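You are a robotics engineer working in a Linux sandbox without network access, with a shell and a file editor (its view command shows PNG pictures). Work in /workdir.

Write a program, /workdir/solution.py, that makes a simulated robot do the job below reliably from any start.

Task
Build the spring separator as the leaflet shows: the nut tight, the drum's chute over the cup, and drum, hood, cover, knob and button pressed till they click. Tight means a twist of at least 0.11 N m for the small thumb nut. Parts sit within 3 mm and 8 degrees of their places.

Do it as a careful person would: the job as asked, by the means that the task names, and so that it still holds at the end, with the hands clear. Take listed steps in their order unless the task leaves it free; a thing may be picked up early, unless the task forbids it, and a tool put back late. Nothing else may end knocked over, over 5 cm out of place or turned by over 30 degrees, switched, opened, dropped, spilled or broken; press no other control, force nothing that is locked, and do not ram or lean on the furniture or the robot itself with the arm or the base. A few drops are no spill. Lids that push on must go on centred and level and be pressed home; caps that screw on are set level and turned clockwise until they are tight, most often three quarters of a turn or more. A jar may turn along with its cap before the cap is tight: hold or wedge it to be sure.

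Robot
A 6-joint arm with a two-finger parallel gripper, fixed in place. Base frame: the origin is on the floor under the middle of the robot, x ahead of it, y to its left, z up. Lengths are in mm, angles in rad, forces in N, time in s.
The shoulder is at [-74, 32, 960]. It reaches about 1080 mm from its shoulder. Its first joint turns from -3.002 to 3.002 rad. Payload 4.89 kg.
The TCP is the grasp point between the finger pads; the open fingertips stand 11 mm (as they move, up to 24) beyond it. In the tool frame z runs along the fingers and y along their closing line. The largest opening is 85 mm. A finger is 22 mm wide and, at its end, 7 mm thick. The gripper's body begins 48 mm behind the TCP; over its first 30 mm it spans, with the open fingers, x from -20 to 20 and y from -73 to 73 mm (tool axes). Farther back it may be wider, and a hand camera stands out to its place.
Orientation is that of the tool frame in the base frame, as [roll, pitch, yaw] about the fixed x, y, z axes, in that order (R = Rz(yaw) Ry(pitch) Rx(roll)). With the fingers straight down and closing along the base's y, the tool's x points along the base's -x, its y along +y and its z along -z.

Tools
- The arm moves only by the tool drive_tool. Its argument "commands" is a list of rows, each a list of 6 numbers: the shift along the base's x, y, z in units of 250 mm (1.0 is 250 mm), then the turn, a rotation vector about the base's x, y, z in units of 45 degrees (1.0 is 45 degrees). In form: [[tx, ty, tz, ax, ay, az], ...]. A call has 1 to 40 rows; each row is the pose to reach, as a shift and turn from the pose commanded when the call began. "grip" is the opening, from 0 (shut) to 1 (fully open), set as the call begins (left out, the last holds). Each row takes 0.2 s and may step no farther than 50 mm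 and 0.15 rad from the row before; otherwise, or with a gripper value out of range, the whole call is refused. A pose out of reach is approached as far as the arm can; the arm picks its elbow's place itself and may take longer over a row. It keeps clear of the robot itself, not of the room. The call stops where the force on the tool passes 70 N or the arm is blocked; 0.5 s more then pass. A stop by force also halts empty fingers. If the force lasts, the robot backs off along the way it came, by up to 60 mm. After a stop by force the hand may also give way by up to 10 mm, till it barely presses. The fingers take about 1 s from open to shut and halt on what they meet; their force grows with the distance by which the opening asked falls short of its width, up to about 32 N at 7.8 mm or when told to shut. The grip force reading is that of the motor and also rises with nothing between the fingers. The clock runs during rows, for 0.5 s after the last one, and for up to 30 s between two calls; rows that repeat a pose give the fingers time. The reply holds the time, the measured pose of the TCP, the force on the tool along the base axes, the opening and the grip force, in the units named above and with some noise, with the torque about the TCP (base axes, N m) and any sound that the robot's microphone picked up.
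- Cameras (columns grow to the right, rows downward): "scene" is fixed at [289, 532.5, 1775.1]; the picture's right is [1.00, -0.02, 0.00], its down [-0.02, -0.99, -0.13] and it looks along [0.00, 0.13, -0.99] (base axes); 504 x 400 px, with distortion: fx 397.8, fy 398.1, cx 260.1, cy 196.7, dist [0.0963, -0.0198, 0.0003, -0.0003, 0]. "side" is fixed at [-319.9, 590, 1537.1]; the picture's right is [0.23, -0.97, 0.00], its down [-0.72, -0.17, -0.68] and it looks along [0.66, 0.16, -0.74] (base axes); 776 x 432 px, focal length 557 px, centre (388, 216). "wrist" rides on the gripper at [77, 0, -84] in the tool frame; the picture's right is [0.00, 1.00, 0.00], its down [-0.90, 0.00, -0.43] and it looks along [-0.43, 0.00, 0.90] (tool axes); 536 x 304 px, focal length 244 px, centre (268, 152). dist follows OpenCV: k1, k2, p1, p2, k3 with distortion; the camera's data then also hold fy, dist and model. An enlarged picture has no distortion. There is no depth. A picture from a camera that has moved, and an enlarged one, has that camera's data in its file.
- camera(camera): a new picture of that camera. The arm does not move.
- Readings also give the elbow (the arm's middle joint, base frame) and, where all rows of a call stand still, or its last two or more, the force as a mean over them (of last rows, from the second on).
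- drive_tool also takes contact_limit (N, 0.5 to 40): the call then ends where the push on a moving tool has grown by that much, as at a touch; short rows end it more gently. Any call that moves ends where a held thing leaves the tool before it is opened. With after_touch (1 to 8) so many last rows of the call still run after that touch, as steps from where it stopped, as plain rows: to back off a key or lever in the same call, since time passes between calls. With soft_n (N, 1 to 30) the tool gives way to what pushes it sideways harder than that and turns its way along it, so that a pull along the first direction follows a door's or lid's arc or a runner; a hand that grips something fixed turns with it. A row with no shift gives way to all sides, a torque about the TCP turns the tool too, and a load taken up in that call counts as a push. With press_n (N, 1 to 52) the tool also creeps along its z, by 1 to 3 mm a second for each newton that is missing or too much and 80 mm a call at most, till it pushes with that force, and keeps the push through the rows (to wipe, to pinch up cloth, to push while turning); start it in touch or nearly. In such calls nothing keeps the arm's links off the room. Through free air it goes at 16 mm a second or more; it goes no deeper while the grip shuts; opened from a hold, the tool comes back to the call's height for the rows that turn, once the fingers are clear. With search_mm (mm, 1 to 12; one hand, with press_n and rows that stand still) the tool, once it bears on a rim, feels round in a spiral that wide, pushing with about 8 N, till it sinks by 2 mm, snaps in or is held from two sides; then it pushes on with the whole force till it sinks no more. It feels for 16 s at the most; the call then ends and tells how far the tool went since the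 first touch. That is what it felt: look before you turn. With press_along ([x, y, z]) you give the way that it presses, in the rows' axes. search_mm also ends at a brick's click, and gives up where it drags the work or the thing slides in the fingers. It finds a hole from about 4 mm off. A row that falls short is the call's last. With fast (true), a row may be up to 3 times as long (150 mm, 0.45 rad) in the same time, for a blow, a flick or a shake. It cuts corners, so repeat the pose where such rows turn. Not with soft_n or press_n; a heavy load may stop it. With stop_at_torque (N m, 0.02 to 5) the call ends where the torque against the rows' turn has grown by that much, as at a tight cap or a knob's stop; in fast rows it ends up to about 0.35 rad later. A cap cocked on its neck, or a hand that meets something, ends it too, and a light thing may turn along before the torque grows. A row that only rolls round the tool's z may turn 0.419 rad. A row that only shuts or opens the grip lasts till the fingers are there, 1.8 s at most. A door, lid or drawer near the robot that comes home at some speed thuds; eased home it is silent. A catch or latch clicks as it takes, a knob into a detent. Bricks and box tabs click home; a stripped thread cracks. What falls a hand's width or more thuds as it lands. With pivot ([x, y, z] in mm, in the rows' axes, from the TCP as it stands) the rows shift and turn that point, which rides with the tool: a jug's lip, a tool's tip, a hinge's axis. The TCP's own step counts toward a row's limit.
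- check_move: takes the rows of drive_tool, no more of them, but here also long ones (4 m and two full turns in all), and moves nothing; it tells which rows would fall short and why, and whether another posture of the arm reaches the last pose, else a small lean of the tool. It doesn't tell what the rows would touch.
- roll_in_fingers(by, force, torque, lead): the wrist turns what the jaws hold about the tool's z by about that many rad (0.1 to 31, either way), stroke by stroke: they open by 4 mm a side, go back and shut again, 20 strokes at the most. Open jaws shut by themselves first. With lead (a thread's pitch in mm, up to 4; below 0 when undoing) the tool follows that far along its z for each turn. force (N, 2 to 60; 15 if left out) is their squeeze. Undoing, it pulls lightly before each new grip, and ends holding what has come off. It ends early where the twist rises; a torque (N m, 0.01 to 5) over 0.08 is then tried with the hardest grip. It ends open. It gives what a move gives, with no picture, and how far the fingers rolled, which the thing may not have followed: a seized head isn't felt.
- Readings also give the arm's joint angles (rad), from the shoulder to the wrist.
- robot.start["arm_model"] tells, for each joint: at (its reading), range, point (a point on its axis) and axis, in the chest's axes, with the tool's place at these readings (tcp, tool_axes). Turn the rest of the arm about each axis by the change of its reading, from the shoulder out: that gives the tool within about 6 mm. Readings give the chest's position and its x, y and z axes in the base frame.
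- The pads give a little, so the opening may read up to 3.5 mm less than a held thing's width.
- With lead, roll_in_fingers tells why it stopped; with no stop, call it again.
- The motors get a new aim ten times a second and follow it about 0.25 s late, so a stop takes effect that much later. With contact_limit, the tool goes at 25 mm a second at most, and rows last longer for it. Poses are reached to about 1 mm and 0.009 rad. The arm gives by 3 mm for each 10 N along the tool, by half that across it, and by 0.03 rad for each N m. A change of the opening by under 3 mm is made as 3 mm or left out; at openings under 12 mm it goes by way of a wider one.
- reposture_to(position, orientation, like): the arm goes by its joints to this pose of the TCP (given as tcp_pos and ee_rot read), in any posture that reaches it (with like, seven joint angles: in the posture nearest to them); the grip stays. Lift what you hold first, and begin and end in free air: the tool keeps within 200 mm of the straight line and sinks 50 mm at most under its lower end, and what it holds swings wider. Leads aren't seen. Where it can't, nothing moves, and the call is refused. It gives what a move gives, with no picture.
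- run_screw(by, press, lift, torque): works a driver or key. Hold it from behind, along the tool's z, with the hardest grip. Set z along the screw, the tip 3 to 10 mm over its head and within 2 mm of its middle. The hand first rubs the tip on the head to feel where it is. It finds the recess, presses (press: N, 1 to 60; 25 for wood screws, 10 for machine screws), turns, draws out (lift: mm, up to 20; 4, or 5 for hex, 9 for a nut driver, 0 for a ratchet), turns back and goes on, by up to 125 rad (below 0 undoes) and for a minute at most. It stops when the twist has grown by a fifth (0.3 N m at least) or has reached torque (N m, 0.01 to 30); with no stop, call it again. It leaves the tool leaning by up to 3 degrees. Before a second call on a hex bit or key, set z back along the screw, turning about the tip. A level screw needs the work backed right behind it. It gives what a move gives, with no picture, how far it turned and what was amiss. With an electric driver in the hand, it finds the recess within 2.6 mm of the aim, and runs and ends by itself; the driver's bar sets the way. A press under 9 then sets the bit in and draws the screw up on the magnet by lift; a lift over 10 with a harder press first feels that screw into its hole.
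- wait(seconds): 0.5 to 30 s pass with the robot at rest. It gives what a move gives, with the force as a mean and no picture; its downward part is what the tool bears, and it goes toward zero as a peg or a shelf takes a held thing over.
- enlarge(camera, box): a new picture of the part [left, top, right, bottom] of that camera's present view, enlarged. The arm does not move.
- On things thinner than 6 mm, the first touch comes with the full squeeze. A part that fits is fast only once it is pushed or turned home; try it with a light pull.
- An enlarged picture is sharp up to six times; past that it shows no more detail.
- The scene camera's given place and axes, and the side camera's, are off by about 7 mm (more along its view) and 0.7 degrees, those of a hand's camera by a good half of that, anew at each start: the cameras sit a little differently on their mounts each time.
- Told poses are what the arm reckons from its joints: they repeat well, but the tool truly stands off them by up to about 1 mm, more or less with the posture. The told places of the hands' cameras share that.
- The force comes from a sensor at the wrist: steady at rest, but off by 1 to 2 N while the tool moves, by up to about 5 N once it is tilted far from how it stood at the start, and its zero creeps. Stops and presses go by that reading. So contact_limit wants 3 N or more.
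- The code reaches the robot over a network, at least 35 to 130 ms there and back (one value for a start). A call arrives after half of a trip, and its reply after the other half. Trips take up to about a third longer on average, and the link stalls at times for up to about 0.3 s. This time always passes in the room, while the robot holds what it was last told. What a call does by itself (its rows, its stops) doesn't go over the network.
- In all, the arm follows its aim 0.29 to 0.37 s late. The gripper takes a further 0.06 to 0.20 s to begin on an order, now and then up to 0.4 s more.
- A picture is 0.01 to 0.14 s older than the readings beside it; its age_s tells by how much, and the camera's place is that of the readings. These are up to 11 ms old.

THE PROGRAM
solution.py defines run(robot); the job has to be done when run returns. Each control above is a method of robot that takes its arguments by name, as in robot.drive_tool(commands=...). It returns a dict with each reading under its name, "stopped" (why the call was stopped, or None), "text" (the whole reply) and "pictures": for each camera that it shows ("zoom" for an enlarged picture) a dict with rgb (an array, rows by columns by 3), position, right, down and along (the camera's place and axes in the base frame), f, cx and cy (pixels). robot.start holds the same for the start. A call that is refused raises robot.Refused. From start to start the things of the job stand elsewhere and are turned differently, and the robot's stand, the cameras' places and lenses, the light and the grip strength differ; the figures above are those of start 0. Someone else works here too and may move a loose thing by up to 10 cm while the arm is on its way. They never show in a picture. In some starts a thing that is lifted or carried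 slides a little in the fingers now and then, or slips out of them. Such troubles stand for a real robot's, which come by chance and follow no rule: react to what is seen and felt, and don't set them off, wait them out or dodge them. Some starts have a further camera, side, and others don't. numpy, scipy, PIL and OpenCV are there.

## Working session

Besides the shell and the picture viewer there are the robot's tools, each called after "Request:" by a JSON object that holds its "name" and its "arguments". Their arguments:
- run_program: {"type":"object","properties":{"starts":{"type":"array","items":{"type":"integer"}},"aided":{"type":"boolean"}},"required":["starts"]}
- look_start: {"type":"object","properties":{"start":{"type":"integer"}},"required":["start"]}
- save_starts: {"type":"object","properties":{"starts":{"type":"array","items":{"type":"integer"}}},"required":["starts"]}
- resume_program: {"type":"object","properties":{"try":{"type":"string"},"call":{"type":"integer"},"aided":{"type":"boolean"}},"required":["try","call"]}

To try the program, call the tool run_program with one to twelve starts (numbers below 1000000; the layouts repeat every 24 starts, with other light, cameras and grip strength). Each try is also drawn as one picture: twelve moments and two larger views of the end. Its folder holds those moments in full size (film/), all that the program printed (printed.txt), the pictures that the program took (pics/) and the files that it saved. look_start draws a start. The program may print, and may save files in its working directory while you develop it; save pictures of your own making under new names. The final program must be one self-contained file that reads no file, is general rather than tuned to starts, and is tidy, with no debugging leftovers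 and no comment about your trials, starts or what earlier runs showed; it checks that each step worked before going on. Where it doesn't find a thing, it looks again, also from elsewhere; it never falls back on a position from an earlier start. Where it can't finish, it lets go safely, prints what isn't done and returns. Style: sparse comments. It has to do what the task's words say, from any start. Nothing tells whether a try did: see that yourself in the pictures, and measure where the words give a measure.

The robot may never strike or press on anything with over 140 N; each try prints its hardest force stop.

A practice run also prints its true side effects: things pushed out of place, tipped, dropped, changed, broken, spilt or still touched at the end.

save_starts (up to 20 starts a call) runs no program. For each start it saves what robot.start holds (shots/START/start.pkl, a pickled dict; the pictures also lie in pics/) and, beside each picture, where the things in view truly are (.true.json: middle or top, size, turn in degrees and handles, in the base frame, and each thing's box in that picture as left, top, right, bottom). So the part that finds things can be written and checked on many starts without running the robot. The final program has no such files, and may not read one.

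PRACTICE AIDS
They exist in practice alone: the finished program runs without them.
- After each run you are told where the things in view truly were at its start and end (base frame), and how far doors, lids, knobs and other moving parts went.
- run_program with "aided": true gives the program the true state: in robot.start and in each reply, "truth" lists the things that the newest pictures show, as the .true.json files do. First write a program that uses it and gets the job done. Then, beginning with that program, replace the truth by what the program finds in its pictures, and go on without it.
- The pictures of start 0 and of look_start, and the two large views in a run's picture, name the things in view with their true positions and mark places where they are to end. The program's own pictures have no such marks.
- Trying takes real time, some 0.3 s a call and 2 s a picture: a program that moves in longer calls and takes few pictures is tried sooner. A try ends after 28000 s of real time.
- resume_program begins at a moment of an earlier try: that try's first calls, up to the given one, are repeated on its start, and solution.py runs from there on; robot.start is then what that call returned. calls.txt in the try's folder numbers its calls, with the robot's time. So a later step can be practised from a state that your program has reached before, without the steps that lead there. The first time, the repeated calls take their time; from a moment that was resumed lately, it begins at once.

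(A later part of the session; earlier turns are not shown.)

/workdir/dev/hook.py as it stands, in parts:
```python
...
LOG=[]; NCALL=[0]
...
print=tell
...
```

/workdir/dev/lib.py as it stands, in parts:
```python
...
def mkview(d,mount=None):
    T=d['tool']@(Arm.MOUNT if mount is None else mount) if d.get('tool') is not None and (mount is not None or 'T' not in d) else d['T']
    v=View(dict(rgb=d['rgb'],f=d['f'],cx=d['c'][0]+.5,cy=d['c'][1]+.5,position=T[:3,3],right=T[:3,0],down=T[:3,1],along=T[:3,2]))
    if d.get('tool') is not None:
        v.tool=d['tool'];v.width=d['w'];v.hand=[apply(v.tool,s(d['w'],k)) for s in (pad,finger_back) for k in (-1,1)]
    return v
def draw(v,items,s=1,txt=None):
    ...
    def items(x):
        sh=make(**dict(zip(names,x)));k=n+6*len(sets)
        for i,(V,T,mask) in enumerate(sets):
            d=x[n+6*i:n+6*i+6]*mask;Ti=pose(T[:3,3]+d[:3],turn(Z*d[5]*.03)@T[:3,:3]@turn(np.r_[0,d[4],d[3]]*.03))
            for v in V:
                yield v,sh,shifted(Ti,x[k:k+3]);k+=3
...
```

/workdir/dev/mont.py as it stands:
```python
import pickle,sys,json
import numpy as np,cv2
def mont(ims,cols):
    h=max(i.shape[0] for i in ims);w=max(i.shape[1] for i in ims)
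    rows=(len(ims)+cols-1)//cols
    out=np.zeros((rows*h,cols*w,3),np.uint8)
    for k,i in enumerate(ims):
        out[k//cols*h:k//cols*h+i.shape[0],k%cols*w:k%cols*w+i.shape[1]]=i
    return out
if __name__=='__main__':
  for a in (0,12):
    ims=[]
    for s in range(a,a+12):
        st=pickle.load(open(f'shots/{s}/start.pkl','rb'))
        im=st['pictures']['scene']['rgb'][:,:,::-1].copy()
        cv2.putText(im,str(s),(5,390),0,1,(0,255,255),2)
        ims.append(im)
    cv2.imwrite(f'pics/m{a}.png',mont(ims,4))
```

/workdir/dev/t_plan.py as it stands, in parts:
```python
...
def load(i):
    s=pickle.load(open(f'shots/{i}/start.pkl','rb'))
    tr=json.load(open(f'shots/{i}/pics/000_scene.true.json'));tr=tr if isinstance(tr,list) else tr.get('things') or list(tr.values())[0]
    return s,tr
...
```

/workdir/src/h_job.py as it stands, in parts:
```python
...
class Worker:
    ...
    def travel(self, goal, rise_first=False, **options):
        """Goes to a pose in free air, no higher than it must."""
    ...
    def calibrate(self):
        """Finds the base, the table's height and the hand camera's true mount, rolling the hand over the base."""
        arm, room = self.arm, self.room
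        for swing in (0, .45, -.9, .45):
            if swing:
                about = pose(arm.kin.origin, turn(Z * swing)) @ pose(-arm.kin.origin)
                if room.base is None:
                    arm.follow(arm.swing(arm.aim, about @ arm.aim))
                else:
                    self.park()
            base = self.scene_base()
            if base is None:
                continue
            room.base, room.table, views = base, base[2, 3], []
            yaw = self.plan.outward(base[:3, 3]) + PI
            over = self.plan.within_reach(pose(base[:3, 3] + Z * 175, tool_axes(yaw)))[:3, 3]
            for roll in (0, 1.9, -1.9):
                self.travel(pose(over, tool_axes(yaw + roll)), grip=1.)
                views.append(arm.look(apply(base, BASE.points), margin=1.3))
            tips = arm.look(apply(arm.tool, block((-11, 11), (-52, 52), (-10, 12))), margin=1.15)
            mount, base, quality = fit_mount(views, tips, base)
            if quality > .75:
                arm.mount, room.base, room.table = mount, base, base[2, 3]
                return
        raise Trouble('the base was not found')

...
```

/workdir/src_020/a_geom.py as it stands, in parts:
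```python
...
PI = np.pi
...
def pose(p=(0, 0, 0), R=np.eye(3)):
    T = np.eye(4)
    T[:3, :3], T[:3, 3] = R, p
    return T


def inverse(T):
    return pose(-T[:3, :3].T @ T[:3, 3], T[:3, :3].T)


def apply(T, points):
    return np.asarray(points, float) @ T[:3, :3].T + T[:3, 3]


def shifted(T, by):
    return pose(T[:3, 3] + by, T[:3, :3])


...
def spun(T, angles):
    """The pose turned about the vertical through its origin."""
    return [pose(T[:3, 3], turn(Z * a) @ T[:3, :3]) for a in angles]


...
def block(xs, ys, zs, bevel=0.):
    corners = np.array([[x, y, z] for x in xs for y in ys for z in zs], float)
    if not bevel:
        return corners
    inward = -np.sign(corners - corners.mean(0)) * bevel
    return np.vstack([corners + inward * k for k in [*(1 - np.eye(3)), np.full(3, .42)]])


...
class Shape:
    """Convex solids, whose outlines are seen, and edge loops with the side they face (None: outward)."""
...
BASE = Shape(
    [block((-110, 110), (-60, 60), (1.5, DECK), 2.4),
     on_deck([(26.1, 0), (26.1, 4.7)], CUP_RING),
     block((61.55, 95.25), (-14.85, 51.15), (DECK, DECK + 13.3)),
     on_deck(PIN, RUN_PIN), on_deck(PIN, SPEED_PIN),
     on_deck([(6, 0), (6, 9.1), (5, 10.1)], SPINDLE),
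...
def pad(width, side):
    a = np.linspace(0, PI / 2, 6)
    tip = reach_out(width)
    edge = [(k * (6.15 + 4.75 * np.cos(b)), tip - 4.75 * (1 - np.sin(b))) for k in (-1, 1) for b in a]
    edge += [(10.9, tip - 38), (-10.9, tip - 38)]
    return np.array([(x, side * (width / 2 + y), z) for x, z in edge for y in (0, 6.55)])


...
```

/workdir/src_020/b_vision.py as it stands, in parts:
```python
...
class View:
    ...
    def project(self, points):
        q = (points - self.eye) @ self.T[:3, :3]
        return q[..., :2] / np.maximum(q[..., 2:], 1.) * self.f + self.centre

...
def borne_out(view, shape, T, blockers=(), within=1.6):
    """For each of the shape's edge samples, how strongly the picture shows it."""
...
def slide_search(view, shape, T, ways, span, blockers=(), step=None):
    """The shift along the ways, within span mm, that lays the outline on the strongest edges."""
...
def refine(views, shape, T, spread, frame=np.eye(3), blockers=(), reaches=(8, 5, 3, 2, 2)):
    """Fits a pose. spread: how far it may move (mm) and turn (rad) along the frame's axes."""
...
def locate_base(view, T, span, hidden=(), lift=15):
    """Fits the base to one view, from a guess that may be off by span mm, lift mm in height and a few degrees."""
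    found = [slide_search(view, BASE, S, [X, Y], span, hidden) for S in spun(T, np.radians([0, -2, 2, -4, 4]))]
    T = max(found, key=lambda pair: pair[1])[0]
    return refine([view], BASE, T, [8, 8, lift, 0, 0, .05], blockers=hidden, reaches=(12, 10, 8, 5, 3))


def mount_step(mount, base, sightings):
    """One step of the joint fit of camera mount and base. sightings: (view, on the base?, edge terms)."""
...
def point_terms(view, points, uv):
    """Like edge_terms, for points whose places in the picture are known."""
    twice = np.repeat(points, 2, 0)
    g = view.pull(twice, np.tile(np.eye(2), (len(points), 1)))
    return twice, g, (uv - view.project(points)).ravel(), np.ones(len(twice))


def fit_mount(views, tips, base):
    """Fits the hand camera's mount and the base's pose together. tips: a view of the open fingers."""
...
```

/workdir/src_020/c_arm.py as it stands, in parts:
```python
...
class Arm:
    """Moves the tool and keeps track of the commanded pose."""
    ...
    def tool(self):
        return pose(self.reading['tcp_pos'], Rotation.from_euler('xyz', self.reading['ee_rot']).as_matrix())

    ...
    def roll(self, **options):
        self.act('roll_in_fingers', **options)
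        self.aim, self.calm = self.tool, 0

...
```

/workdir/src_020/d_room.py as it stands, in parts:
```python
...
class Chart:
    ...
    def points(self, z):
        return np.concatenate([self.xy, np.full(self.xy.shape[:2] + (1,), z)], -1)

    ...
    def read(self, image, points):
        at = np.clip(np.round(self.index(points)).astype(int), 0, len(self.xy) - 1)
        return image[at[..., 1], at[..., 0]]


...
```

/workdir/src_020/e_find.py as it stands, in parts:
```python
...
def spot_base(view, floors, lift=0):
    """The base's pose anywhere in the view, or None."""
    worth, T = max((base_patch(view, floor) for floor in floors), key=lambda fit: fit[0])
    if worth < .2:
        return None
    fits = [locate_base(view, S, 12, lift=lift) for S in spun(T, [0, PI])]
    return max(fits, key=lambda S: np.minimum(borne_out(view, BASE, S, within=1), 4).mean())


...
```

```bash
cd /workdir && cat src/b_vision.py
```

```text
# ---------------------------------------------------------------- pictures and outline fitting

WOOD = np.float32([.235, -.24, 0])


class View:
    """One picture with its camera's pose (columns: right, down, along)."""

    def __init__(self, picture, T=None):
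        self.rgb = np.ascontiguousarray(picture['rgb'])
        self.f = picture['f']
        self.centre = np.array([picture['cx'], picture['cy']]) - .5
        self.size = np.array(self.rgb.shape[1::-1])
        axes = np.stack([picture[k] for k in ('right', 'down', 'along')], 1)
        self.told = pose(picture['position'], Rotation.from_matrix(axes).as_matrix())
        self.T = self.told if T is None else T
        if np.any(picture.get('dist', 0)):
            K = np.array([[self.f, 0, self.centre[0]], [0, picture.get('fy', self.f), self.centre[1]], [0, 0, 1]])
            plain = K.copy()
            plain[1, 1] = self.f
            self.rgb = cv2.undistort(self.rgb, K, np.asarray(picture['dist'], float), None, plain)
        lab = cv2.cvtColor(self.rgb.astype(np.float32) / 255, cv2.COLOR_RGB2Lab)
        self.lab = cv2.GaussianBlur(lab * np.float32([1, 1.4, 1.4]), (0, 0), .8)
        self.hand = []
        self.blurs, self.paints = {}, {}

    @property
    def eye(self):
        return self.T[:3, 3]

    @cached_property
    def tint(self):
        """Per pixel: red against green, blue against green, and lightness; balanced on the table's wood."""
        r, g, b = np.moveaxis(np.log(cv2.GaussianBlur(np.float32(self.rgb), (0, 0), .8) + 8), -1, 0)
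        tint = np.stack([r - g, b - g, (r + g + b) / 3], -1)
        some = tint[::4, ::4].reshape(-1, 3)
        wood = np.float32([.28, -.27, np.median(some[:, 2])])
        for within in (.16, .11, .07, .05):
            near = np.linalg.norm(some[:, :2] - wood[:2], axis=1) < within
            if near.mean() > .04:
                wood = np.median(some[near], 0)
        return tint - wood + WOOD

    @cached_property
    def colours(self):
        """Hue (degrees), saturation and lightness."""
        u, v, light = np.moveaxis(self.tint, -1, 0)
        return np.degrees(np.arctan2(v, u)), np.hypot(u, v), light

    def blurred(self, by):
        if by not in self.blurs:
            self.blurs[by] = cv2.GaussianBlur(self.lab, (0, 0), by)
        return self.blurs[by]

    def mask(self, solids, grow=0):
        """The pixels that the solids cover."""
        mask = np.zeros(self.rgb.shape[:2], np.uint8)
        for solid in solids:
            uv = np.clip(self.project(solid), -2e4, 2e4)
            cv2.fillConvexPoly(mask, np.int32(np.round(uv[hull_order(uv)])), 1)
        return cv2.dilate(mask, np.ones((2 * grow + 1,) * 2)) > 0

    def project(self, points):
        q = (points - self.eye) @ self.T[:3, :3]
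        return q[..., :2] / np.maximum(q[..., 2:], 1.) * self.f + self.centre

    def scale(self, point):
        return self.f / max((point - self.eye) @ self.T[:3, 2], 1.)

    def holds(self, uv, border=3):
        u, v = uv[..., 0], uv[..., 1]
        return (u > border) & (v > border) & (u < self.size[0] - 1 - border) & (v < self.size[1] - 1 - border)

    def pull(self, points, normals):
        """How far each point moves along its normal in the picture, per mm in the room."""
        q = (points - self.eye) @ self.T[:3, :3]
        g = np.c_[normals, -(normals * q[:, :2]).sum(1) / q[:, 2]] * (self.f / q[:, 2:])
        return g @ self.T[:3, :3].T

    def contrast(self, uv, normals, reach, step=.5):
        """The edge strength along each normal, from -reach to reach px."""
        s = np.arange(-reach - 1, reach + 1 + step / 2, step)
        along = np.c_[-normals[:, 1], normals[:, 0]]
        at = uv[:, None] + normals[:, None] * s[None, :, None]
        colour = sum(sample(self.lab, at + k * along[:, None]) for k in (-1.5, 0, 1.5)) / 3
        n = int(round(1 / step))
        return s[n:-n], np.linalg.norm(colour[:, 2 * n:] - colour[:, :-2 * n], axis=2) / 2


def sample(image, uv):
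    uv = np.float32(uv)
    flat = uv if uv.ndim == 3 else uv[None]
    out = cv2.remap(image, flat[..., 0], flat[..., 1], cv2.INTER_LINEAR, borderMode=cv2.BORDER_REPLICATE)
    return out if uv.ndim == 3 else out[0]


def hull_order(uv):
    return cv2.convexHull(np.float32(uv), returnPoints=False)[:, 0]


def depth_in(hull, uv):
    """How far inside a convex polygon the points lie, in px."""
    side = unit(np.roll(hull, -1, 0) - hull)
    return (side[:, 0] * (uv[:, 1:] - hull[:, 1]) - side[:, 1] * (uv[:, :1] - hull[:, 0])).min(1)


def trace(view, points, step):
    """Evenly spaced samples along a closed line: their places in the room and normals in the picture."""
    uv = view.project(points)
    side = np.roll(uv, -1, 0) - uv
    length = np.maximum(np.linalg.norm(side, axis=1), 1e-6)
    ends = np.r_[0, np.cumsum(length)]
    s = np.arange(step / 2, ends[-1], max(step, ends[-1] / 160))
    i = np.searchsorted(ends, s, 'right') - 1
    t = ((s - ends[i]) / length[i])[:, None]
    return points[i] * (1 - t) + np.roll(points, -1, 0)[i] * t, side[i, ::-1] * [1, -1] / length[i, None]


def outline(view, shape, T, blockers=(), step=4.):
    """The shape's edges that the view should show."""
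    rims = [s[hull_order(view.project(s))] for s in shape.at(T)]
    hulls = [view.project(r) for r in rims[:len(shape.solids)]]
    points, normals = [], []
    for i, rim in enumerate(rims):
        p, n = trace(view, rim, step)
        uv, keep = view.project(p), np.ones(len(p), bool)
        for j, hull in enumerate(hulls):
            if j != i and not (shape.piled and j == 0):
                keep &= depth_in(hull, uv) < -1
        points.append(p[keep])
        normals.append(n[keep])
    for loop, side in shape.loops:
        loop = apply(T, loop)
        p, n = trace(view, loop, step)
        facing = unit(p - loop.mean(0)) if side is None else T[:3, :3] @ side
        keep = (unit(view.eye - p) * facing).sum(1) > .15
        points.append(p[keep])
        normals.append(n[keep])
    points, normals = np.vstack(points), np.vstack(normals)
    uv = view.project(points)
    keep = view.holds(uv)
    for solid in [*blockers, *view.hand]:
        seen = view.project(solid)
        keep &= (depth_in(seen[hull_order(seen)], uv) < -2.5) | (points[:, 2] > solid[:, 2].max())
    return points[keep], normals[keep]


def find_edges(view, points, normals, reach):
    """Per sample, the offset in px of the clearest edge nearby, and its strength."""
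    s, g = view.contrast(view.project(points), normals, reach + 1)
    peak = (g[:, 1:-1] >= g[:, :-2]) & (g[:, 1:-1] > g[:, 2:])
    worth = peak * np.sqrt(g[:, 1:-1]) * np.exp(-(s[1:-1] / reach) ** 2)
    j, i = worth.argmax(1) + 1, np.arange(len(points))
    a, b, c = g[i, j - 1], g[i, j], g[i, j + 1]
    fine = np.clip(.5 * (a - c) / np.minimum(a - 2 * b + c, -1e-6), -1, 1)
    return s[j] + fine * .5, b * (worth.max(1) > 0)


def edge_terms(view, shape, T, blockers, reach):
    points, normals = outline(view, shape, T, blockers)
    if len(points) < 8:
        return np.zeros((0, 3)), np.zeros((0, 3)), np.zeros(0), np.zeros(0)
    offset, strength = find_edges(view, points, normals, reach)
    weight = (strength > .7) / (1 + (offset / max(reach / 3, .7)) ** 2)
    return points, view.pull(points, normals), offset, weight


def borne_out(view, shape, T, blockers=(), within=1.6):
    """For each of the shape's edge samples, how strongly the picture shows it."""
    points, normals = outline(view, shape, T, blockers)
    if len(points) < 10:
        return np.zeros(10)
    offset, strength = find_edges(view, points, normals, 2 * within + 1)
    return strength * (abs(offset) < within)


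def support(view, shape, T, blockers=(), within=1.6):
    return float(np.mean(borne_out(view, shape, T, blockers, within) > .7))


def slide_search(view, shape, T, ways, span, blockers=(), step=None):
    """The shift along the ways, within span mm, that lays the outline on the strongest edges."""
    scale = view.scale(T[:3, 3])
    step = step or max(1.5 / scale, span / 25)
    coarse = max(1., round(step * scale / .75) / 2)
    points, normals = outline(view, shape, T, blockers, 4 * coarse)
    if len(points) < 10:
        return T, 0.
    grid = np.arange(-span, span + step / 2, step)
    shifts = np.stack(np.meshgrid(*[grid] * len(ways)), -1).reshape(-1, len(ways)) @ np.array(ways)
    q = np.float32((points - view.eye) @ view.T[:3, :3]) + np.float32(shifts @ view.T[:3, :3])[:, None]
    at = q[..., :2] * (view.f / np.maximum(q[..., 2:], 1)) + np.float32(view.centre)
    lab, across = view.blurred(.7 * coarse), np.float32(normals * coarse)
    change = sample(lab, at + across) - sample(lab, at - across)
    g = np.sqrt(np.einsum('ijk,ijk->ij', change, change))
    score = (g / (g + 6) * view.holds(at)).mean(1)
    best = score.argmax()
    return shifted(T, shifts[best]), float(score[best])


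def refine(views, shape, T, spread, frame=np.eye(3), blockers=(), reaches=(8, 5, 3, 2, 2)):
    """Fits a pose. spread: how far it may move (mm) and turn (rad) along the frame's axes."""
    spread = np.asarray(spread, float)
    moved = np.zeros(6)
    for reach in reaches:
        pivot = apply(T, shape.middle)
        A, b = np.eye(6), -moved
        for view in views:
            points, g, offset, weight = edge_terms(view, shape, T, blockers, reach)
            J = np.c_[g @ frame, np.cross(points - pivot, g) @ frame] * spread
            weight = weight * .15
            A, b = A + J.T @ (J * weight[:, None]), b + J.T @ (offset * weight)
        step = np.linalg.solve(A, b)
        moved += step
        step = step * spread
        T = pose(pivot + frame @ step[:3], turn(frame @ step[3:])) @ pose(-pivot) @ T
    return T


def locate_base(view, T, span, hidden=(), lift=15):
    """Fits the base to one view, from a guess that may be off by span mm, lift mm in height and a few degrees."""
    found = [slide_search(view, BASE, S, [X, Y], span, hidden) for S in spun(T, np.radians([0, -2, 2, -4, 4]))]
    T = max(found, key=lambda pair: pair[1])[0]
    return refine([view], BASE, T, [8, 8, lift, 0, 0, .05], blockers=hidden, reaches=(12, 10, 8, 5, 3))


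def mount_step(mount, base, sightings):
    """One step of the joint fit of camera mount and base. sightings: (view, on the base?, edge terms)."""
    prior = np.array([4, 4, 4, .008, .008, .008, 20, 20, 20, .1])
    off = inverse(Arm.MOUNT) @ mount
    A = np.diag(prior ** -2.)
    b = -np.r_[off[:3, 3], Rotation.from_matrix(off[:3, :3]).as_rotvec(), np.zeros(4)] / prior ** 2
    for view, on_base, (points, g, offset, weight) in sightings:
        R = view.T[:3, :3]
        J = np.c_[-g @ R, -np.cross(points - view.eye, g) @ R,
                  g * on_base, np.cross(points - base[:3, 3], g)[:, 2] * on_base]
        weight = weight * .15
        A, b = A + J.T @ (J * weight[:, None]), b + J.T @ (offset * weight)
    step = np.linalg.solve(A, b)
    mount = mount @ pose(step[:3], turn(step[3:6]))
    for view, _, _ in sightings:
        view.T = view.tool @ mount
    return mount, pose(base[:3, 3] + step[6:9], turn(Z * step[9]) @ base[:3, :3])


def point_terms(view, points, uv):
    """Like edge_terms, for points whose places in the picture are known."""
    twice = np.repeat(points, 2, 0)
    g = view.pull(twice, np.tile(np.eye(2), (len(points), 1)))
    return twice, g, (uv - view.project(points)).ravel(), np.ones(len(twice))


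def fit_mount(views, tips, base):
    """Fits the hand camera's mount and the base's pose together. tips: a view of the open fingers."""
    mount, body, marks = Arm.MOUNT, BASE.solids[0], []
    for view in views:
        view.T = view.tool @ mount
        base = locate_base(view, base, 30)
        marks.append(view.project(apply(base, body)))
    for reach in (0, 0, 6, 4, 3):
        mount, base = mount_step(mount, base, [
            (view, 1, edge_terms(view, BASE, base, (), reach) if reach else point_terms(view, apply(base, body), uv))
            for view, uv in zip(views, marks)])
    # Rolling the hand tells all but the camera's height, which the fingertips give.
    pads = Shape([pad(tips.width, side) for side in (-1, 1)])
    tips.hand = [apply(tips.tool, block(*span)) for side in (-1, 1) for span in
                 [((-12, 12), (side * 49.7, side * 70), (-30, 6)), ((-20, 20), (side * 40, side * 70), (-50, -16))]]
    tips.T = tips.tool @ mount
    axes = tips.tool[:3, :3]
    found = [slide_search(tips, pads, shifted(tips.tool, axes[:, 1] * y), [axes[:, 2], axes[:, 0] / 12], 14, step=.4)
             for y in (-.6, 0, .6)]
    seen = max(found, key=lambda pair: pair[1])[0]
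    seen = refine([tips], pads, seen, [1, 1, 2, 0, 0, .004], axes, reaches=(4, 3, 2, 2))
    quality, corners = support(tips, pads, seen), pads.points[::8]
    marks = tips.project(apply(seen, corners))
    for reach in (6, 3, 2):
        mount, base = mount_step(mount, base, [(tips, 0, point_terms(tips, apply(tips.tool, corners), marks))] + [
            (view, 1, edge_terms(view, BASE, base, (), reach)) for view in views])
    return mount, base, min(quality, *(support(view, BASE, base) for view in views))
```

```bash
cd /workdir && python - <<'E'
exec(open('/workdir/dev/lib.py').read())
L={d['n']:d for d in pickle.load(open('runs/022_start2404/LOG.pkl','rb'))}
L2={d['n']:d for d in pickle.load(open('runs/022_start2403/LOG.pkl','rb'))}
ims=[]
for d in (L[10],L[21],L2[10]):
    v=mkview(d);f=[f for f in d['fits'] if f[0]=='?'][0]
    pads=Shape([pad(v.width,s) for s in (-1,1)])
    v.hand=[apply(v.tool, block(*span)) for side in (-1, 1) for span in [((-12, 12), (side * 49.7, side * 70), (-30, 6)), ((-20, 20), (side * 40, side * 70), (-50, -16))]]
    ims.append(draw(v,[(pads,f[1],())],1,'%d %.2f'%(d['n'],f[3])))
ims.append(draw(mkview(L[9]),[]))
cv2.imwrite('pics/v.png',cv2.resize(mont(ims,2),None,fx=1.5,fy=1.5))
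E
grep -h "calibrate ? support" runs/0{17,18,19,20,21,22}_*/log.txt | awk '{print $5}' | sort | tr '\n' ' '; echo; grep -n "check_base base support" runs/022_start2403/log.txt | awk '{print $2,$6,$7,$8,$11}' | awk '{k=int($3*1)" "int($4); if(k!=p)print; p=k}' | head -20
```

```text
0.48 0.52 0.54 0.55 0.61 0.65 0.73 0.90 0.91 0.93 0.94 0.96 0.96 0.97 0.98 0.98 0.99 0.99 0.99 0.99 0.99 0.99 0.99 0.99 0.99 0.99 1.00 1.00 1.00 1.00 1.00 1.00 1.00 1.00 1.00 1.00 1.00 1.00 1.00 1.00 1.00 1.00 1.00 1.00 1.00 1.00 1.00 1.00 1.00 1.00 1.00 1.00 1.00 1.00 1.00 1.00 1.00 1.00 1.00 1.00 1.00 1.00 1.00 1.00 1.00 1.00 
@33 0.35 [204.13 745.48 0.4
@33 0.94 [224.28 721.35 yaw
@33 0.56 [224.21 723.95 1.6
@33 0.53 [221.26 727.44 -5.6
@33 0.41 [225.73 729.45 5.9
@33 0.45 [220.05 732.67 -9.0
@33 0.49 [228.9 736.42 9.2
@37 0.95 [224.32 721.52 -0.4
@64 0.98 [224.58 722.04 -0.2
@67 0.97 [224.35 721.76 yaw
@112 0.95 [223.48 720.99 -0.2
@132 0.97 [223.71 721.49 -0.1
```

View /workdir/pics/v.png

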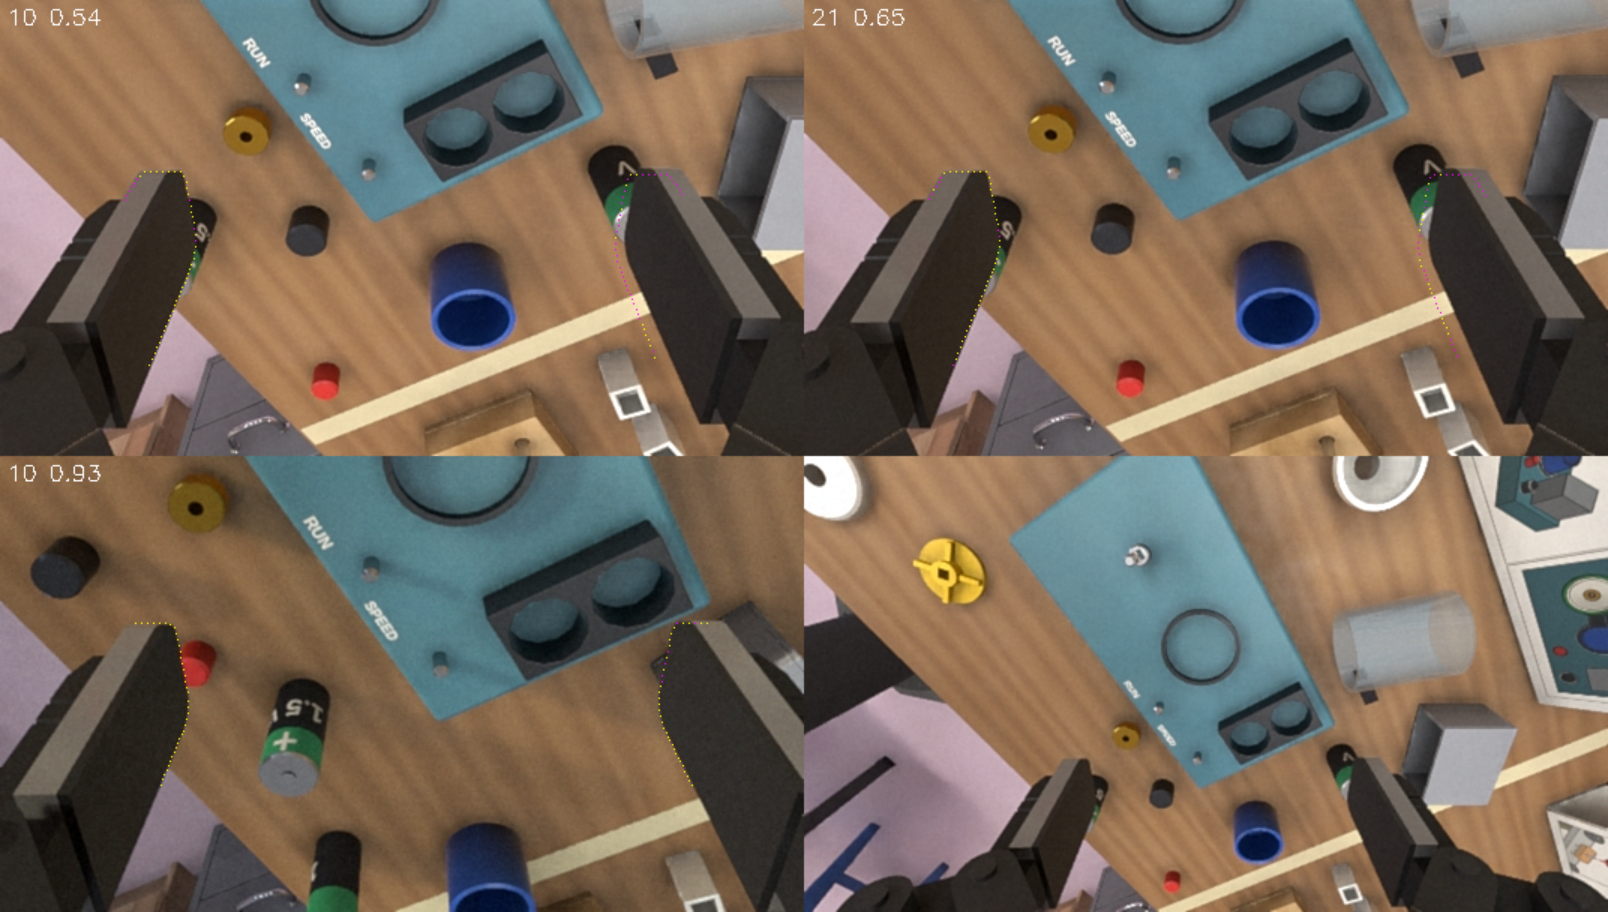

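```bash
cd /workdir && cat > dev/t_tips.py <<'E'
exec(open('/workdir/dev/lib.py').read())
import os
if not os.path.exists('/workdir/dev/cal.pkl'):
    C={}
    for f in sorted(glob.glob('/workdir/runs/0[12][0-9]_*/LOG.pkl')):
        if f.split('/')[-2][:3]<'017': continue
        L=pickle.load(open(f,'rb'));c=[d for d in L if d['who'][-1]=='calibrate'];s=[d for d in L if d['who'][-1]=='scene_base' and d['fits']]
        for k in range(len(c)//4): C[f.split('/')[-2]+'/%d'%k]=([{a:d[a] for a in('rgb','f','c','T','tool','w')} for d in c[4*k:4*k+4]],s[0]['fits'][0][1])
    pickle.dump(C,open('/workdir/dev/cal.pkl','wb'))
C=pickle.load(open('/workdir/dev/cal.pkl','rb'))
_s=support;REC=[]
def support(view,shape,T,*a,**k):
    r=_s(view,shape,T,*a,**k)
    if shape is not BASE: REC.append((r,(inverse(view.tool)@T)[:3,3]))
    return r
for key,(ds,base) in C.items():
    if len(sys.argv)>1 and not any(a in key for a in sys.argv[1:]): continue
    vs=[mkview(d) for d in ds];REC.clear()
    m,b,q=fit_mount(vs[:3],vs[3],base)
    r=max(REC,key=lambda r:r[0])
    print(key[:3],key[9:],'%.2f %.2f'%(q,r[0]),r[1],(inverse(Arm.MOUNT)@m)[:3,3],'%.1f'%b[2,3],flush=True)
E
time python dev/t_tips.py > dev/tips0.txt; awk '$3<0.9' dev/tips0.txt; echo; awk 'NR%4==0' dev/tips0.txt
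```

```text
018 133/0 0.89 0.99 [ 0.62  0.03 -1.7 ] [ 3.95 -0.93  0.86] 738.4
018 135/0 0.73 0.73 [-0.52  1.27 -6.87] [-4.08 -0.2   7.71] 739.2
018 135/1 0.45 0.45 [ 1.28  0.64 -9.15] [-2.2   0.94  9.49] 737.6
019 481/0 0.89 1.00 [ 0.78 -0.05 -6.15] [-1.13 -1.81  5.51] 737.8
020 505/0 0.88 1.00 [ 1.19  0.08 -4.72] [-2.59 -1.93  3.45] 739.1
020 506/0 0.47 1.00 [ 0.7  -0.33 -1.12] [-2.57 -3.1  -0.5 ] 735.9
020 506/1 0.53 1.00 [ 0.89  0.07 -1.13] [-2.72 -2.97 -0.53] 736.3
020 506/2 0.48 1.00 [ 1.01 -0.04 -1.22] [-2.94 -2.9  -0.54] 735.4
020 506/3 0.59 1.00 [ 0.94 -0.07 -1.16] [-2.61 -2.99 -0.54] 736.6
021 481/0 0.88 0.99 [ 0.7  -0.01 -6.05] [-1.16 -1.82  5.53] 737.8
022 2404/0 0.54 0.54 [-1.19  0.57  5.34] [-0.99 -2.52 -6.22] 740.5
022 2404/1 0.60 0.60 [-1.47  0.59  5.49] [-0.88 -2.6  -6.48] 740.9
022 2404/2 0.54 0.54 [-1.34  0.59  6.04] [-0.69 -2.61 -6.68] 740.8
022 2404/3 0.60 0.60 [-1.2   0.71  5.39] [-0.9  -2.58 -6.42] 740.7
022 2406/0 0.88 0.98 [  0.23  -0.71 -10.05] [ 1.04  1.61 11.69] 739.7

017 123/0 0.90 1.00 [ 0.79 -0.1  -0.78] [-0.37  1.04  0.72] 739.2
017 128/0 0.90 1.00 [-0.02 -0.68  0.28] [-0.22 -0.04 -0.61] 739.4
017 141/0 0.94 1.00 [ 0.83 -0.02 -9.03] [ 0.98 -3.81  7.61] 739.2
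018 135/0 0.73 0.73 [-0.52  1.27 -6.87] [-4.08 -0.2   7.71] 739.2
018 137/0 0.95 1.00 [ 0.91 -0.23 -0.52] [1.44 3.27 1.88] 738.9
018 256/0 0.91 1.00 [ 0.91 -0.06 -4.33] [ 1.85 -3.13  2.46] 739.2
019 480/0 0.94 1.00 [ 0.9   0.06 -6.22] [-0.7  -0.69  6.42] 739.2
019 484/0 0.92 1.00 [ 0.59 -0.06 -0.01] [0.89 3.02 1.05] 739.3
020 504/0 0.93 1.00 [ 0.46 -0.18  0.26] [-0.08  2.01  0.35] 739.0
020 506/2 0.48 1.00 [ 1.01 -0.04 -1.22] [-2.94 -2.9  -0.54] 735.4
020 512/0 0.91 1.00 [ 0.36 -0.1  -0.16] [ 3.49 -0.37 -0.3 ] 739.1
021 486/0 0.92 0.98 [-0.11 -0.02  3.91] [ 2.2  -0.49 -4.55] 739.3
022 2400/0 0.93 1.00 [ 0.28 -0.    6.99] [ 1.12 -1.32 -8.76] 738.6
022 2404/0 0.54 0.54 [-1.19  0.57  5.34] [-0.99 -2.52 -6.22] 740.5
022 2405/0 0.91 0.97 [ 1.22 -0.1   6.62] [ 0.71 -3.72 -9.93] 739.6
022 2409/0 0.94 1.00 [ 0.71  0.16 -1.07] [-3.04 -2.18 -0.3 ] 739.8
real	1m4.781s
user	1m7.645s
sys	0m3.160s
```

```bash
cd /workdir && grep "scene_base\|calibrate" runs/020_start506/log.txt | head -24 | cut -c1-130; python - <<'E'
exec(open('/workdir/dev/lib.py').read())
L={d['n']:d for d in pickle.load(open('runs/020_start506/LOG.pkl','rb'))}
c=[d for d in L.values() if d['who'][-1]=='calibrate'];s=[d for d in L.values() if d['who'][-1]=='scene_base' and d['fits']]
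ims=[draw(mkview(d),[(BASE,d['fits'][0][1],())],1,'%d %.2f'%(d['n'],d['fits'][0][3])) for d in [s[0]]+c[:3]+[s[3]]+c[12:13]]
ims=[cv2.resize(i,(536,304)) if i.shape[1]!=536 else i for i in ims]
cv2.imwrite('pics/v.png',mont(ims,3))
E
```

```text
  @2 scene_base base support 0.95 [564.7  502.73 720.52] yaw -46.3 tilt 0.0
  @10 calibrate ? support 1.00 [563.94 503.01 896.49] yaw 116.2 tilt 180.0
  @4 calibrate base support 0.47 [549.84 513.99 735.85] yaw -45.9 tilt 0.0
  @6 calibrate base support 0.74 [549.84 513.99 735.85] yaw -45.9 tilt 0.0
  @9 calibrate base support 0.56 [549.84 513.99 735.85] yaw -45.9 tilt 0.0
  @13 scene_base base support 0.95 [564.72 502.71 720.43] yaw -46.3 tilt 0.0
  @21 calibrate ? support 1.00 [564.61 503.25 896.67] yaw 116.0 tilt 179.9
  @15 calibrate base support 0.49 [549.9  514.2  736.21] yaw -45.9 tilt 0.0
  @17 calibrate base support 0.75 [549.9  514.2  736.21] yaw -45.9 tilt 0.0
  @20 calibrate base support 0.58 [549.9  514.2  736.21] yaw -45.9 tilt 0.0
  @24 scene_base base support 0.95 [564.74 502.7  720.42] yaw -46.3 tilt 0.0
  @32 calibrate ? support 1.00 [564.   502.82 896.86] yaw 116.4 tilt 179.8
  @26 calibrate base support 0.48 [549.93 514.22 735.45] yaw -45.8 tilt 0.0
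  @28 calibrate base support 0.72 [549.93 514.22 735.45] yaw -45.8 tilt 0.0
  @31 calibrate base support 0.57 [549.93 514.22 735.45] yaw -45.8 tilt 0.0
  @35 scene_base base support 0.96 [564.63 502.64 720.58] yaw -46.3 tilt 0.0
  @43 calibrate ? support 1.00 [564.69 502.75 897.08] yaw 116.3 tilt 179.8
  @37 calibrate base support 0.81 [549.9  513.96 737.69] yaw -45.9 tilt 0.0
  @39 calibrate base support 0.97 [549.9  513.96 737.69] yaw -45.9 tilt 0.0
  @42 calibrate base support 0.87 [549.9  513.96 737.69] yaw -45.9 tilt 0.0
calibrate (array([ 80.01,  -2.86, -83.68]), '[549.9  513.96 737.69] yaw -45.9 tilt 0.0') cpu 19.9
  @46 scene_base base support 0.95 [564.72 502.71 720.41] yaw -46.3 tilt 0.0
  @283 scene_base base support 0.96 [549.74 513.86 737.95] yaw -45.8 tilt 0.0
  @546 scene_base base support 0.99 [549.74 513.8  737.37] yaw -45.8 tilt 0.0
```

View /workdir/pics/v.png

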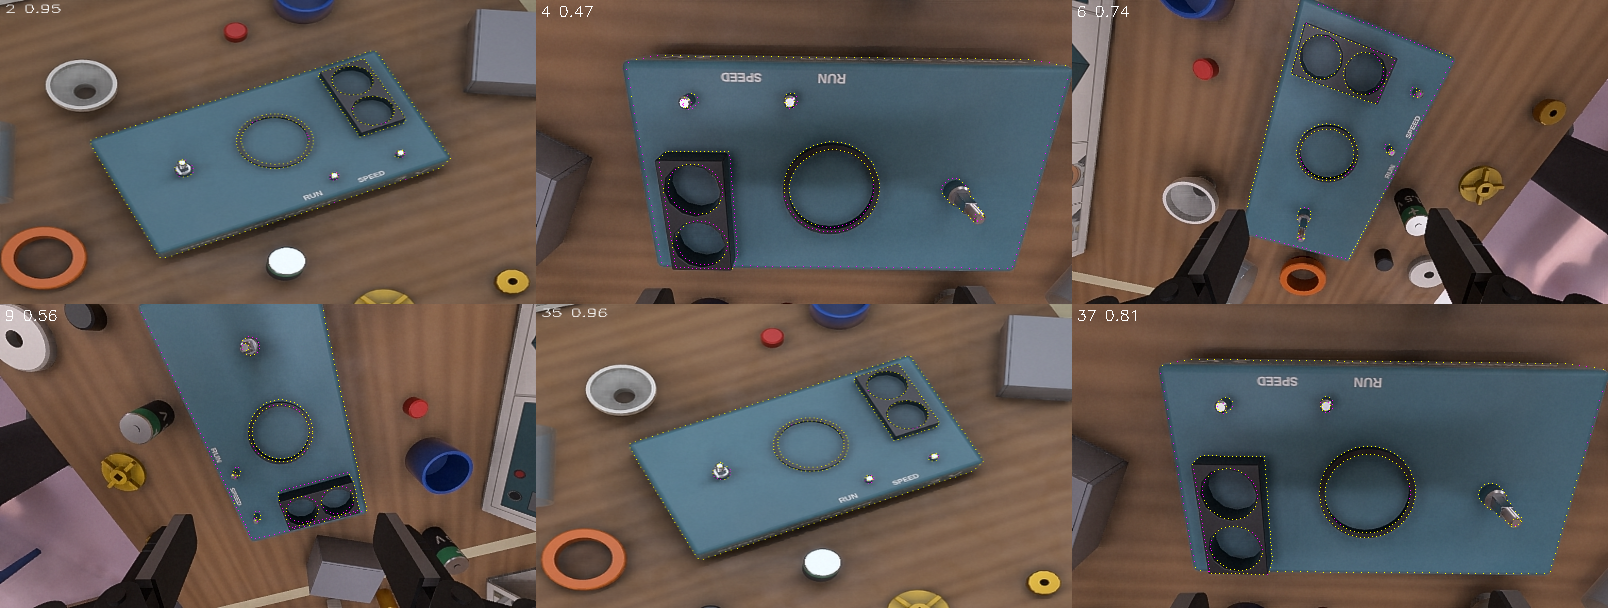

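```bash
cd /workdir && python - <<'E'
def sub(f,a,b):
    s=open(f).read();assert s.count(a)==1,(f,a,s.count(a));open(f,'w').write(s.replace(a,b))
sub('src/b_vision.py','''def fit_mount(views, tips, base):
    """Fits the hand camera's mount and the base's pose together. tips: a view of the open fingers."""
    mount, body, marks = Arm.MOUNT, BASE.solids[0], []
    for view in views:
        view.T = view.tool @ mount
        base = locate_base(view, base, 30)
        marks.append(view.project(apply(base, body)))
    for reach in (0, 0, 6, 4, 3):
''','''def clearest(view, shape, poses):
    return max(poses, key=lambda T: np.minimum(borne_out(view, shape, T, within=1), 4).mean())


def fit_pads(view):
    """How well the open fingertips are seen; some of their corners, and where these are in the picture."""
    pads, axes = Shape([pad(view.width, side) for side in (-1, 1)]), view.tool[:3, :3]
    view.hand = [apply(view.tool, block(*span)) for side in (-1, 1) for span in
                 [((-12, 12), (side * 49.7, side * 70), (-30, 6)), ((-20, 20), (side * 40, side * 70), (-50, -16))]]
    found = [slide_search(view, pads, shifted(view.tool, axes @ (.6, y, z)), [axes[:, 2], axes[:, 0] / 2], 4, step=.4)
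             for y in (-1.2, -.6, 0, .6, 1.2) for z in (-14, -7, 0, 7, 14)]
    seen = clearest(view, pads, [refine([view], pads, T, [1, 1, 2, 0, 0, .004], axes, reaches=(4, 3, 2, 2))
                                 for T, _ in found])
    corners = pads.points[::8]
    return support(view, pads, seen), apply(view.tool, corners), view.project(apply(seen, corners))


def fit_mount(views, tips, base):
    """Fits the hand camera's mount and the base's pose together. tips: a view of the open fingers."""
    mount, body, marks = Arm.MOUNT, BASE.solids[0], []
    for view in views:
        view.T = view.tool @ mount
        heights = (-10, 0, 10) if marks else range(-36, 37, 12)
        base = clearest(view, BASE, [locate_base(view, shifted(base, Z * z), 36) for z in heights])
        marks.append(view.project(apply(base, body)))
    for reach in (0, 0, 6, 4, 3, 3):
''')
sub('src/b_vision.py','''    pads = Shape([pad(tips.width, side) for side in (-1, 1)])
    tips.hand = [apply(tips.tool, block(*span)) for side in (-1, 1) for span in
                 [((-12, 12), (side * 49.7, side * 70), (-30, 6)), ((-20, 20), (side * 40, side * 70), (-50, -16))]]
    tips.T = tips.tool @ mount
    axes = tips.tool[:3, :3]
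    found = [slide_search(tips, pads, shifted(tips.tool, axes[:, 1] * y), [axes[:, 2], axes[:, 0] / 12], 14, step=.4)
             for y in (-.6, 0, .6)]
    seen = max(found, key=lambda pair: pair[1])[0]
    seen = refine([tips], pads, seen, [1, 1, 2, 0, 0, .004], axes, reaches=(4, 3, 2, 2))
    quality, corners = support(tips, pads, seen), pads.points[::8]
    marks = tips.project(apply(seen, corners))
    for reach in (6, 3, 2):
        mount, base = mount_step(mount, base, [(tips, 0, point_terms(tips, apply(tips.tool, corners), marks))] + [
''','''    tips.T = tips.tool @ mount
    quality, corners, marks = fit_pads(tips)
    for reach in (6, 3, 2):
        mount, base = mount_step(mount, base, [(tips, 0, point_terms(tips, corners, marks))] + [
''')
sub('src/e_find.py','''    fits = [locate_base(view, S, 12, lift=lift) for S in spun(T, [0, PI])]
    return max(fits, key=lambda S: np.minimum(borne_out(view, BASE, S, within=1), 4).mean())
''','''    return clearest(view, BASE, [locate_base(view, S, 12, lift=lift) for S in spun(T, [0, PI])])
''')
sub('src/h_job.py','''        for swing in (0, .45, -.9, .45):
            if swing:''','''        for attempt, swing in enumerate((0, .45, -.9, .45, -.3)):
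            if swing:''')
sub('src/h_job.py','''            for roll in (0, 1.9, -1.9):
                self.travel(pose(over''','''            for roll in np.roll([0, 1.9, -1.9], attempt) * (1 - .08 * attempt):
                self.travel(pose(over''')
E
cat >> dev/t_tips.py <<'E'
E
sed -i 's/^    m,b,q=fit_mount(vs\[:3\],vs\[3\],base)/    t=time.process_time();m,b,q=fit_mount(vs[:3],vs[3],shifted(base,RG.normal(0,1,3)*[5,5,8]*NOISE));t=time.process_time()-t/; s/^_s=support;REC=\[\]/_s=support;REC=[];import time;NOISE=float(os.environ.get("N",0));RG=np.random.default_rng(1)/; s/flush=True)/"%.1fs"%t,flush=True)/' dev/t_tips.py
(OMP_NUM_THREADS=1 python dev/t_tips.py > dev/tips1.txt & OMP_NUM_THREADS=1 N=1 python dev/t_tips.py > dev/tips2.txt; wait); awk '$3<0.9 || $4<.95' dev/tips1.txt; echo; awk '$3<0.88|| $4<.95' dev/tips2.txt; wc -l dev/tips?.txt
```

```text
017 123/0 0.89 1.00 [ 0.84 -0.11 -0.86] [-0.35  1.06  0.79] 739.1 5.3s
018 133/0 0.89 0.99 [ 0.61 -0.13 -1.83] [ 3.97 -0.93  0.88] 738.4 4.9s
018 135/0 0.89 1.00 [ 0.54  0.17 -7.92] [-3.96 -1.08  7.87] 738.9 5.2s
018 260/0 0.92 0.92 [ 0.58 -0.23  4.69] [ 0.41  0.01 -5.58] 739.3 5.2s
020 505/0 0.88 1.00 [ 1.03 -0.08 -4.67] [-2.57 -1.94  3.45] 739.1 5.2s
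021 481/0 0.88 0.99 [ 0.63 -0.05 -6.01] [-1.15 -1.87  5.49] 737.9 4.5s
022 2401/0 0.91 0.94 [0.7  0.3  0.16] [-1.8   0.82 -0.13] 737.9 4.2s
022 2406/0 0.89 0.98 [  0.91  -0.18 -10.28] [ 0.84  1.68 11.79] 739.6 5.4s

018 260/0 0.92 0.92 [ 0.58 -0.23  4.69] [ 0.41  0.01 -5.58] 739.3 5.1s
022 2401/0 0.91 0.94 [0.69 0.31 0.16] [-1.81  0.82 -0.13] 737.9 4.4s
   66 dev/tips0.txt
   66 dev/tips1.txt
   66 dev/tips2.txt
  198 total
```

```bash
cd /workdir && python - <<'E'
import numpy as np,re
def rd(f): return {tuple(l.split()[:2]):np.array([float(x) for x in re.findall(r'-?\d+\.?\d*',' '.join(l.split()[2:]))][:9]) for l in open(f)}
a,b,c=[rd('dev/tips%d.txt'%i) for i in range(3)]
print('noise diff',np.max([abs(b[k]-c[k])[5:] for k in b],0))
for k in b:
    if abs(a[k]-b[k])[5:].max()>.35: print(k,a[k],b[k])
z=np.array([v[8] for v in b.values()]);print(z.mean(),z.std(),z.min(),z.max())
print(np.array([v[2:5] for v in b.values()]).std(0),np.array([v[2:5] for v in b.values()]).min(0),np.array([v[2:5] for v in b.values()]).max(0))
E
grep -n "T93\|TROUBLE\|^search\|^examine" runs/022_start2408/log.txt runs/022_start2405/log.txt runs/022_start2409/log.txt runs/022_start2400/log.txt | cut -c14-190; grep -n "hold.*False" -B6 -A8 runs/022_start2405/log.txt | cut -c1-210
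```

```text
noise diff [0.1  0.04 0.13 0.2 ]
('018', '135/0') [ 7.300e-01  7.300e-01 -5.200e-01  1.270e+00 -6.870e+00 -4.080e+00
 -2.000e-01  7.710e+00  7.392e+02] [ 8.900e-01  1.000e+00  5.400e-01  1.700e-01 -7.920e+00 -3.960e+00
 -1.080e+00  7.870e+00  7.389e+02]
('018', '135/1') [ 4.500e-01  4.500e-01  1.280e+00  6.400e-01 -9.150e+00 -2.200e+00
  9.400e-01  9.490e+00  7.376e+02] [ 9.000e-01  1.000e+00  9.400e-01  2.400e-01 -8.040e+00 -3.960e+00
 -1.100e+00  7.610e+00  7.395e+02]
('020', '506/0') [ 4.700e-01  1.000e+00  7.000e-01 -3.300e-01 -1.120e+00 -2.570e+00
 -3.100e+00 -5.000e-01  7.359e+02] [ 9.100e-01  1.000e+00  3.500e-01  4.000e-02 -1.270e+00 -2.700e+00
 -3.220e+00 -4.100e-01  7.393e+02]
('020', '506/1') [ 5.300e-01  1.000e+00  8.900e-01  7.000e-02 -1.130e+00 -2.720e+00
 -2.970e+00 -5.300e-01  7.363e+02] [ 9.200e-01  1.000e+00  5.500e-01  2.800e-01 -1.240e+00 -2.720e+00
 -3.220e+00 -6.600e-01  7.393e+02]
('020', '506/2') [ 4.800e-01  1.000e+00  1.010e+00 -4.000e-02 -1.220e+00 -2.940e+00
 -2.900e+00 -5.400e-01  7.354e+02] [ 9.200e-01  1.000e+00  5.000e-01  3.100e-01 -1.570e+00 -2.670e+00
 -3.260e+00 -6.100e-01  7.394e+02]
('020', '506/3') [ 5.900e-01  1.000e+00  9.400e-01 -7.000e-02 -1.160e+00 -2.610e+00
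 -2.990e+00 -5.400e-01  7.366e+02] [ 9.200e-01  1.000e+00  5.800e-01  2.700e-01 -9.600e-01 -2.720e+00
 -3.180e+00 -6.600e-01  7.393e+02]
('022', '2404/0') [ 5.400e-01  5.400e-01 -1.190e+00  5.700e-01  5.340e+00 -9.900e-01
 -2.520e+00 -6.220e+00  7.405e+02] [ 9.30e-01  9.80e-01  3.40e-01  1.30e-01  3.72e+00 -1.68e+00 -1.06e+00
 -4.68e+00  7.39e+02]
('022', '2404/1') [ 6.000e-01  6.000e-01 -1.470e+00  5.900e-01  5.490e+00 -8.800e-01
 -2.600e+00 -6.480e+00  7.409e+02] [ 9.300e-01  9.800e-01  6.800e-01 -4.000e-02  3.360e+00 -1.680e+00
 -1.220e+00 -4.850e+00  7.394e+02]
('022', '2404/2') [ 5.400e-01  5.400e-01 -1.340e+00  5.900e-01  6.040e+00 -6.900e-01
 -2.610e+00 -6.680e+00  7.408e+02] [ 9.300e-01  9.800e-01  5.700e-01  1.000e-02  3.760e+00 -1.610e+00
 -1.050e+00 -4.880e+00  7.391e+02]
('022', '2404/3') [ 6.000e-01  6.000e-01 -1.200e+00  7.100e-01  5.390e+00 -9.000e-01
 -2.580e+00 -6.420e+00  7.407e+02] [ 9.300e-01  9.900e-01  6.900e-01 -2.000e-02  3.510e+00 -1.670e+00
 -1.150e+00 -4.910e+00  7.392e+02]
739.0575757575758 0.4397177490234466 737.8 739.8
[0.22865323 0.17305902 4.19747739] [  0.19  -0.45 -10.28] [1.3  0.31 8.2 ]
t2408/log.txt:123:TROUBLE 93 rear battery the rear battery is not where it should be
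t2408/log.txt:126:search ('rear battery', '[376.02 785.88 780.85] yaw 0.0 tilt 0.0') cpu 8.1
t2408/log.txt:135:examine ('rear battery', 105, '[338.85 809.35 781.36] yaw -73.1 tilt 90.4', array([362.65, 817.03, 781.18])) cpu 1.9
t2408/log.txt:137:TROUBLE 107 rear battery the rear battery is not where it should be
t2408/log.txt:139:search ('rear battery', '[478.96 670.48 739.21] yaw 0.0 tilt 0.0') cpu 0.0
t2405/log.txt:127:TROUBLE 97 rear battery the rear battery is not where it should be
t2405/log.txt:130:search ('rear battery', '[502.62 243.78 739.52] yaw 0.0 tilt 0.0') cpu 9.8
t2405/log.txt:391:TROUBLE 296 drum the drum slipped in the fingers
t2405/log.txt:394:search ('drum', '[643.06 323.64 739.73] yaw 56.6 tilt 0.0') cpu 5.5
t2409/log.txt:251:TROUBLE 192 cover the cover slipped in the fingers
t2409/log.txt:254:search ('cover', '[323.02 680.47 760.97] yaw 155.3 tilt 90.0') cpu 4.4
t2409/log.txt:265:TROUBLE 203 cover the cover is not where it should be
t2409/log.txt:276:search ('cover', '[340.54 609.53 760.77] yaw 155.9 tilt 90.0') cpu 47.6
t2400/log.txt:252:TROUBLE 193 cover the cover slipped in the fingers
t2400/log.txt:255:search ('cover', '[447.47 674.18 759.51] yaw 40.1 tilt 90.0') cpu 15.6
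t2400/log.txt:264:examine ('cover', 205, '[447.55 674.76 759.73] yaw 39.9 tilt 90.0', array([468.27, 692.08, 759.73])) cpu 6.9
365-  @282 check_hold drum support 0.49 [646.65 336.06 780.25] yaw 139.8 tilt 5.5
366-  @282 check_hold drum support 0.46 [641.5  322.44 784.18] yaw 139.3 tilt 6.3
367-  @282 check_hold drum support 0.62 [642.24 324.74 780.91] yaw 139.1 tilt 9.8
368-  @282 check_hold drum support 0.48 [641.16 321.45 786.54] yaw 139.4 tilt 11.3
369-  @282 check_hold drum support 0.47 [642.31 323.84 784.88] yaw 141.0 tilt 20.3
370-  @282 check_hold drum support 0.50 [640.89 320.85 773.39] yaw 140.1 tilt 20.3
371:hold drum False shift [0. 0. 0.] turn [0. 0. 0.]
372-  #283 drive t=538 27 {'contact_limit': 3.5} [641.6, 319.8, 817.0] F [2.4, 0.3, -1.0] M [0.07, 0.16, 0.22] w 59.2 38.6 stopped in row 3: the force on the tool changed by as much as was asked; the commanded 
373-  #284 drive t=540 1 {'grip': 0.87} [641.6, 319.8, 817.0] F [2.0, 0.4, -1.7] M [0.09, 0.14, 0.2] w 74.8 0.0
374-  #285 drive t=541 6 {} [619.9, 250.8, 890.5] F [2.5, 0.2, -2.4] M [0.19, 0.18, 0.22] w 74.8 0.1
375-next_move ('drum', True, 0.7, 59.2, 'lean', 0, 0, 'q6', array([ 1.51, -1.28]), array([437.95, 508.44])) cpu 0.2
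376-  #286 drive t=547 22 {'grip': 1.0} [650.1, 313.4, 920.1] F [0.2, -0.2, -0.7] M [0.04, 0.03, -0.02] w 84.8 0.1
377-  @287 inspect drum fit 0.96 [641.1  321.94 739.62] yaw 57.7 tilt 0.0
378-  @287 inspect drum fit 0.96 [641.1  321.94 739.62] yaw 57.7 tilt 0.0
379-  @287 inspect drum support 0.97 [641.1  321.94 739.62] yaw 57.7 tilt 0.0
```

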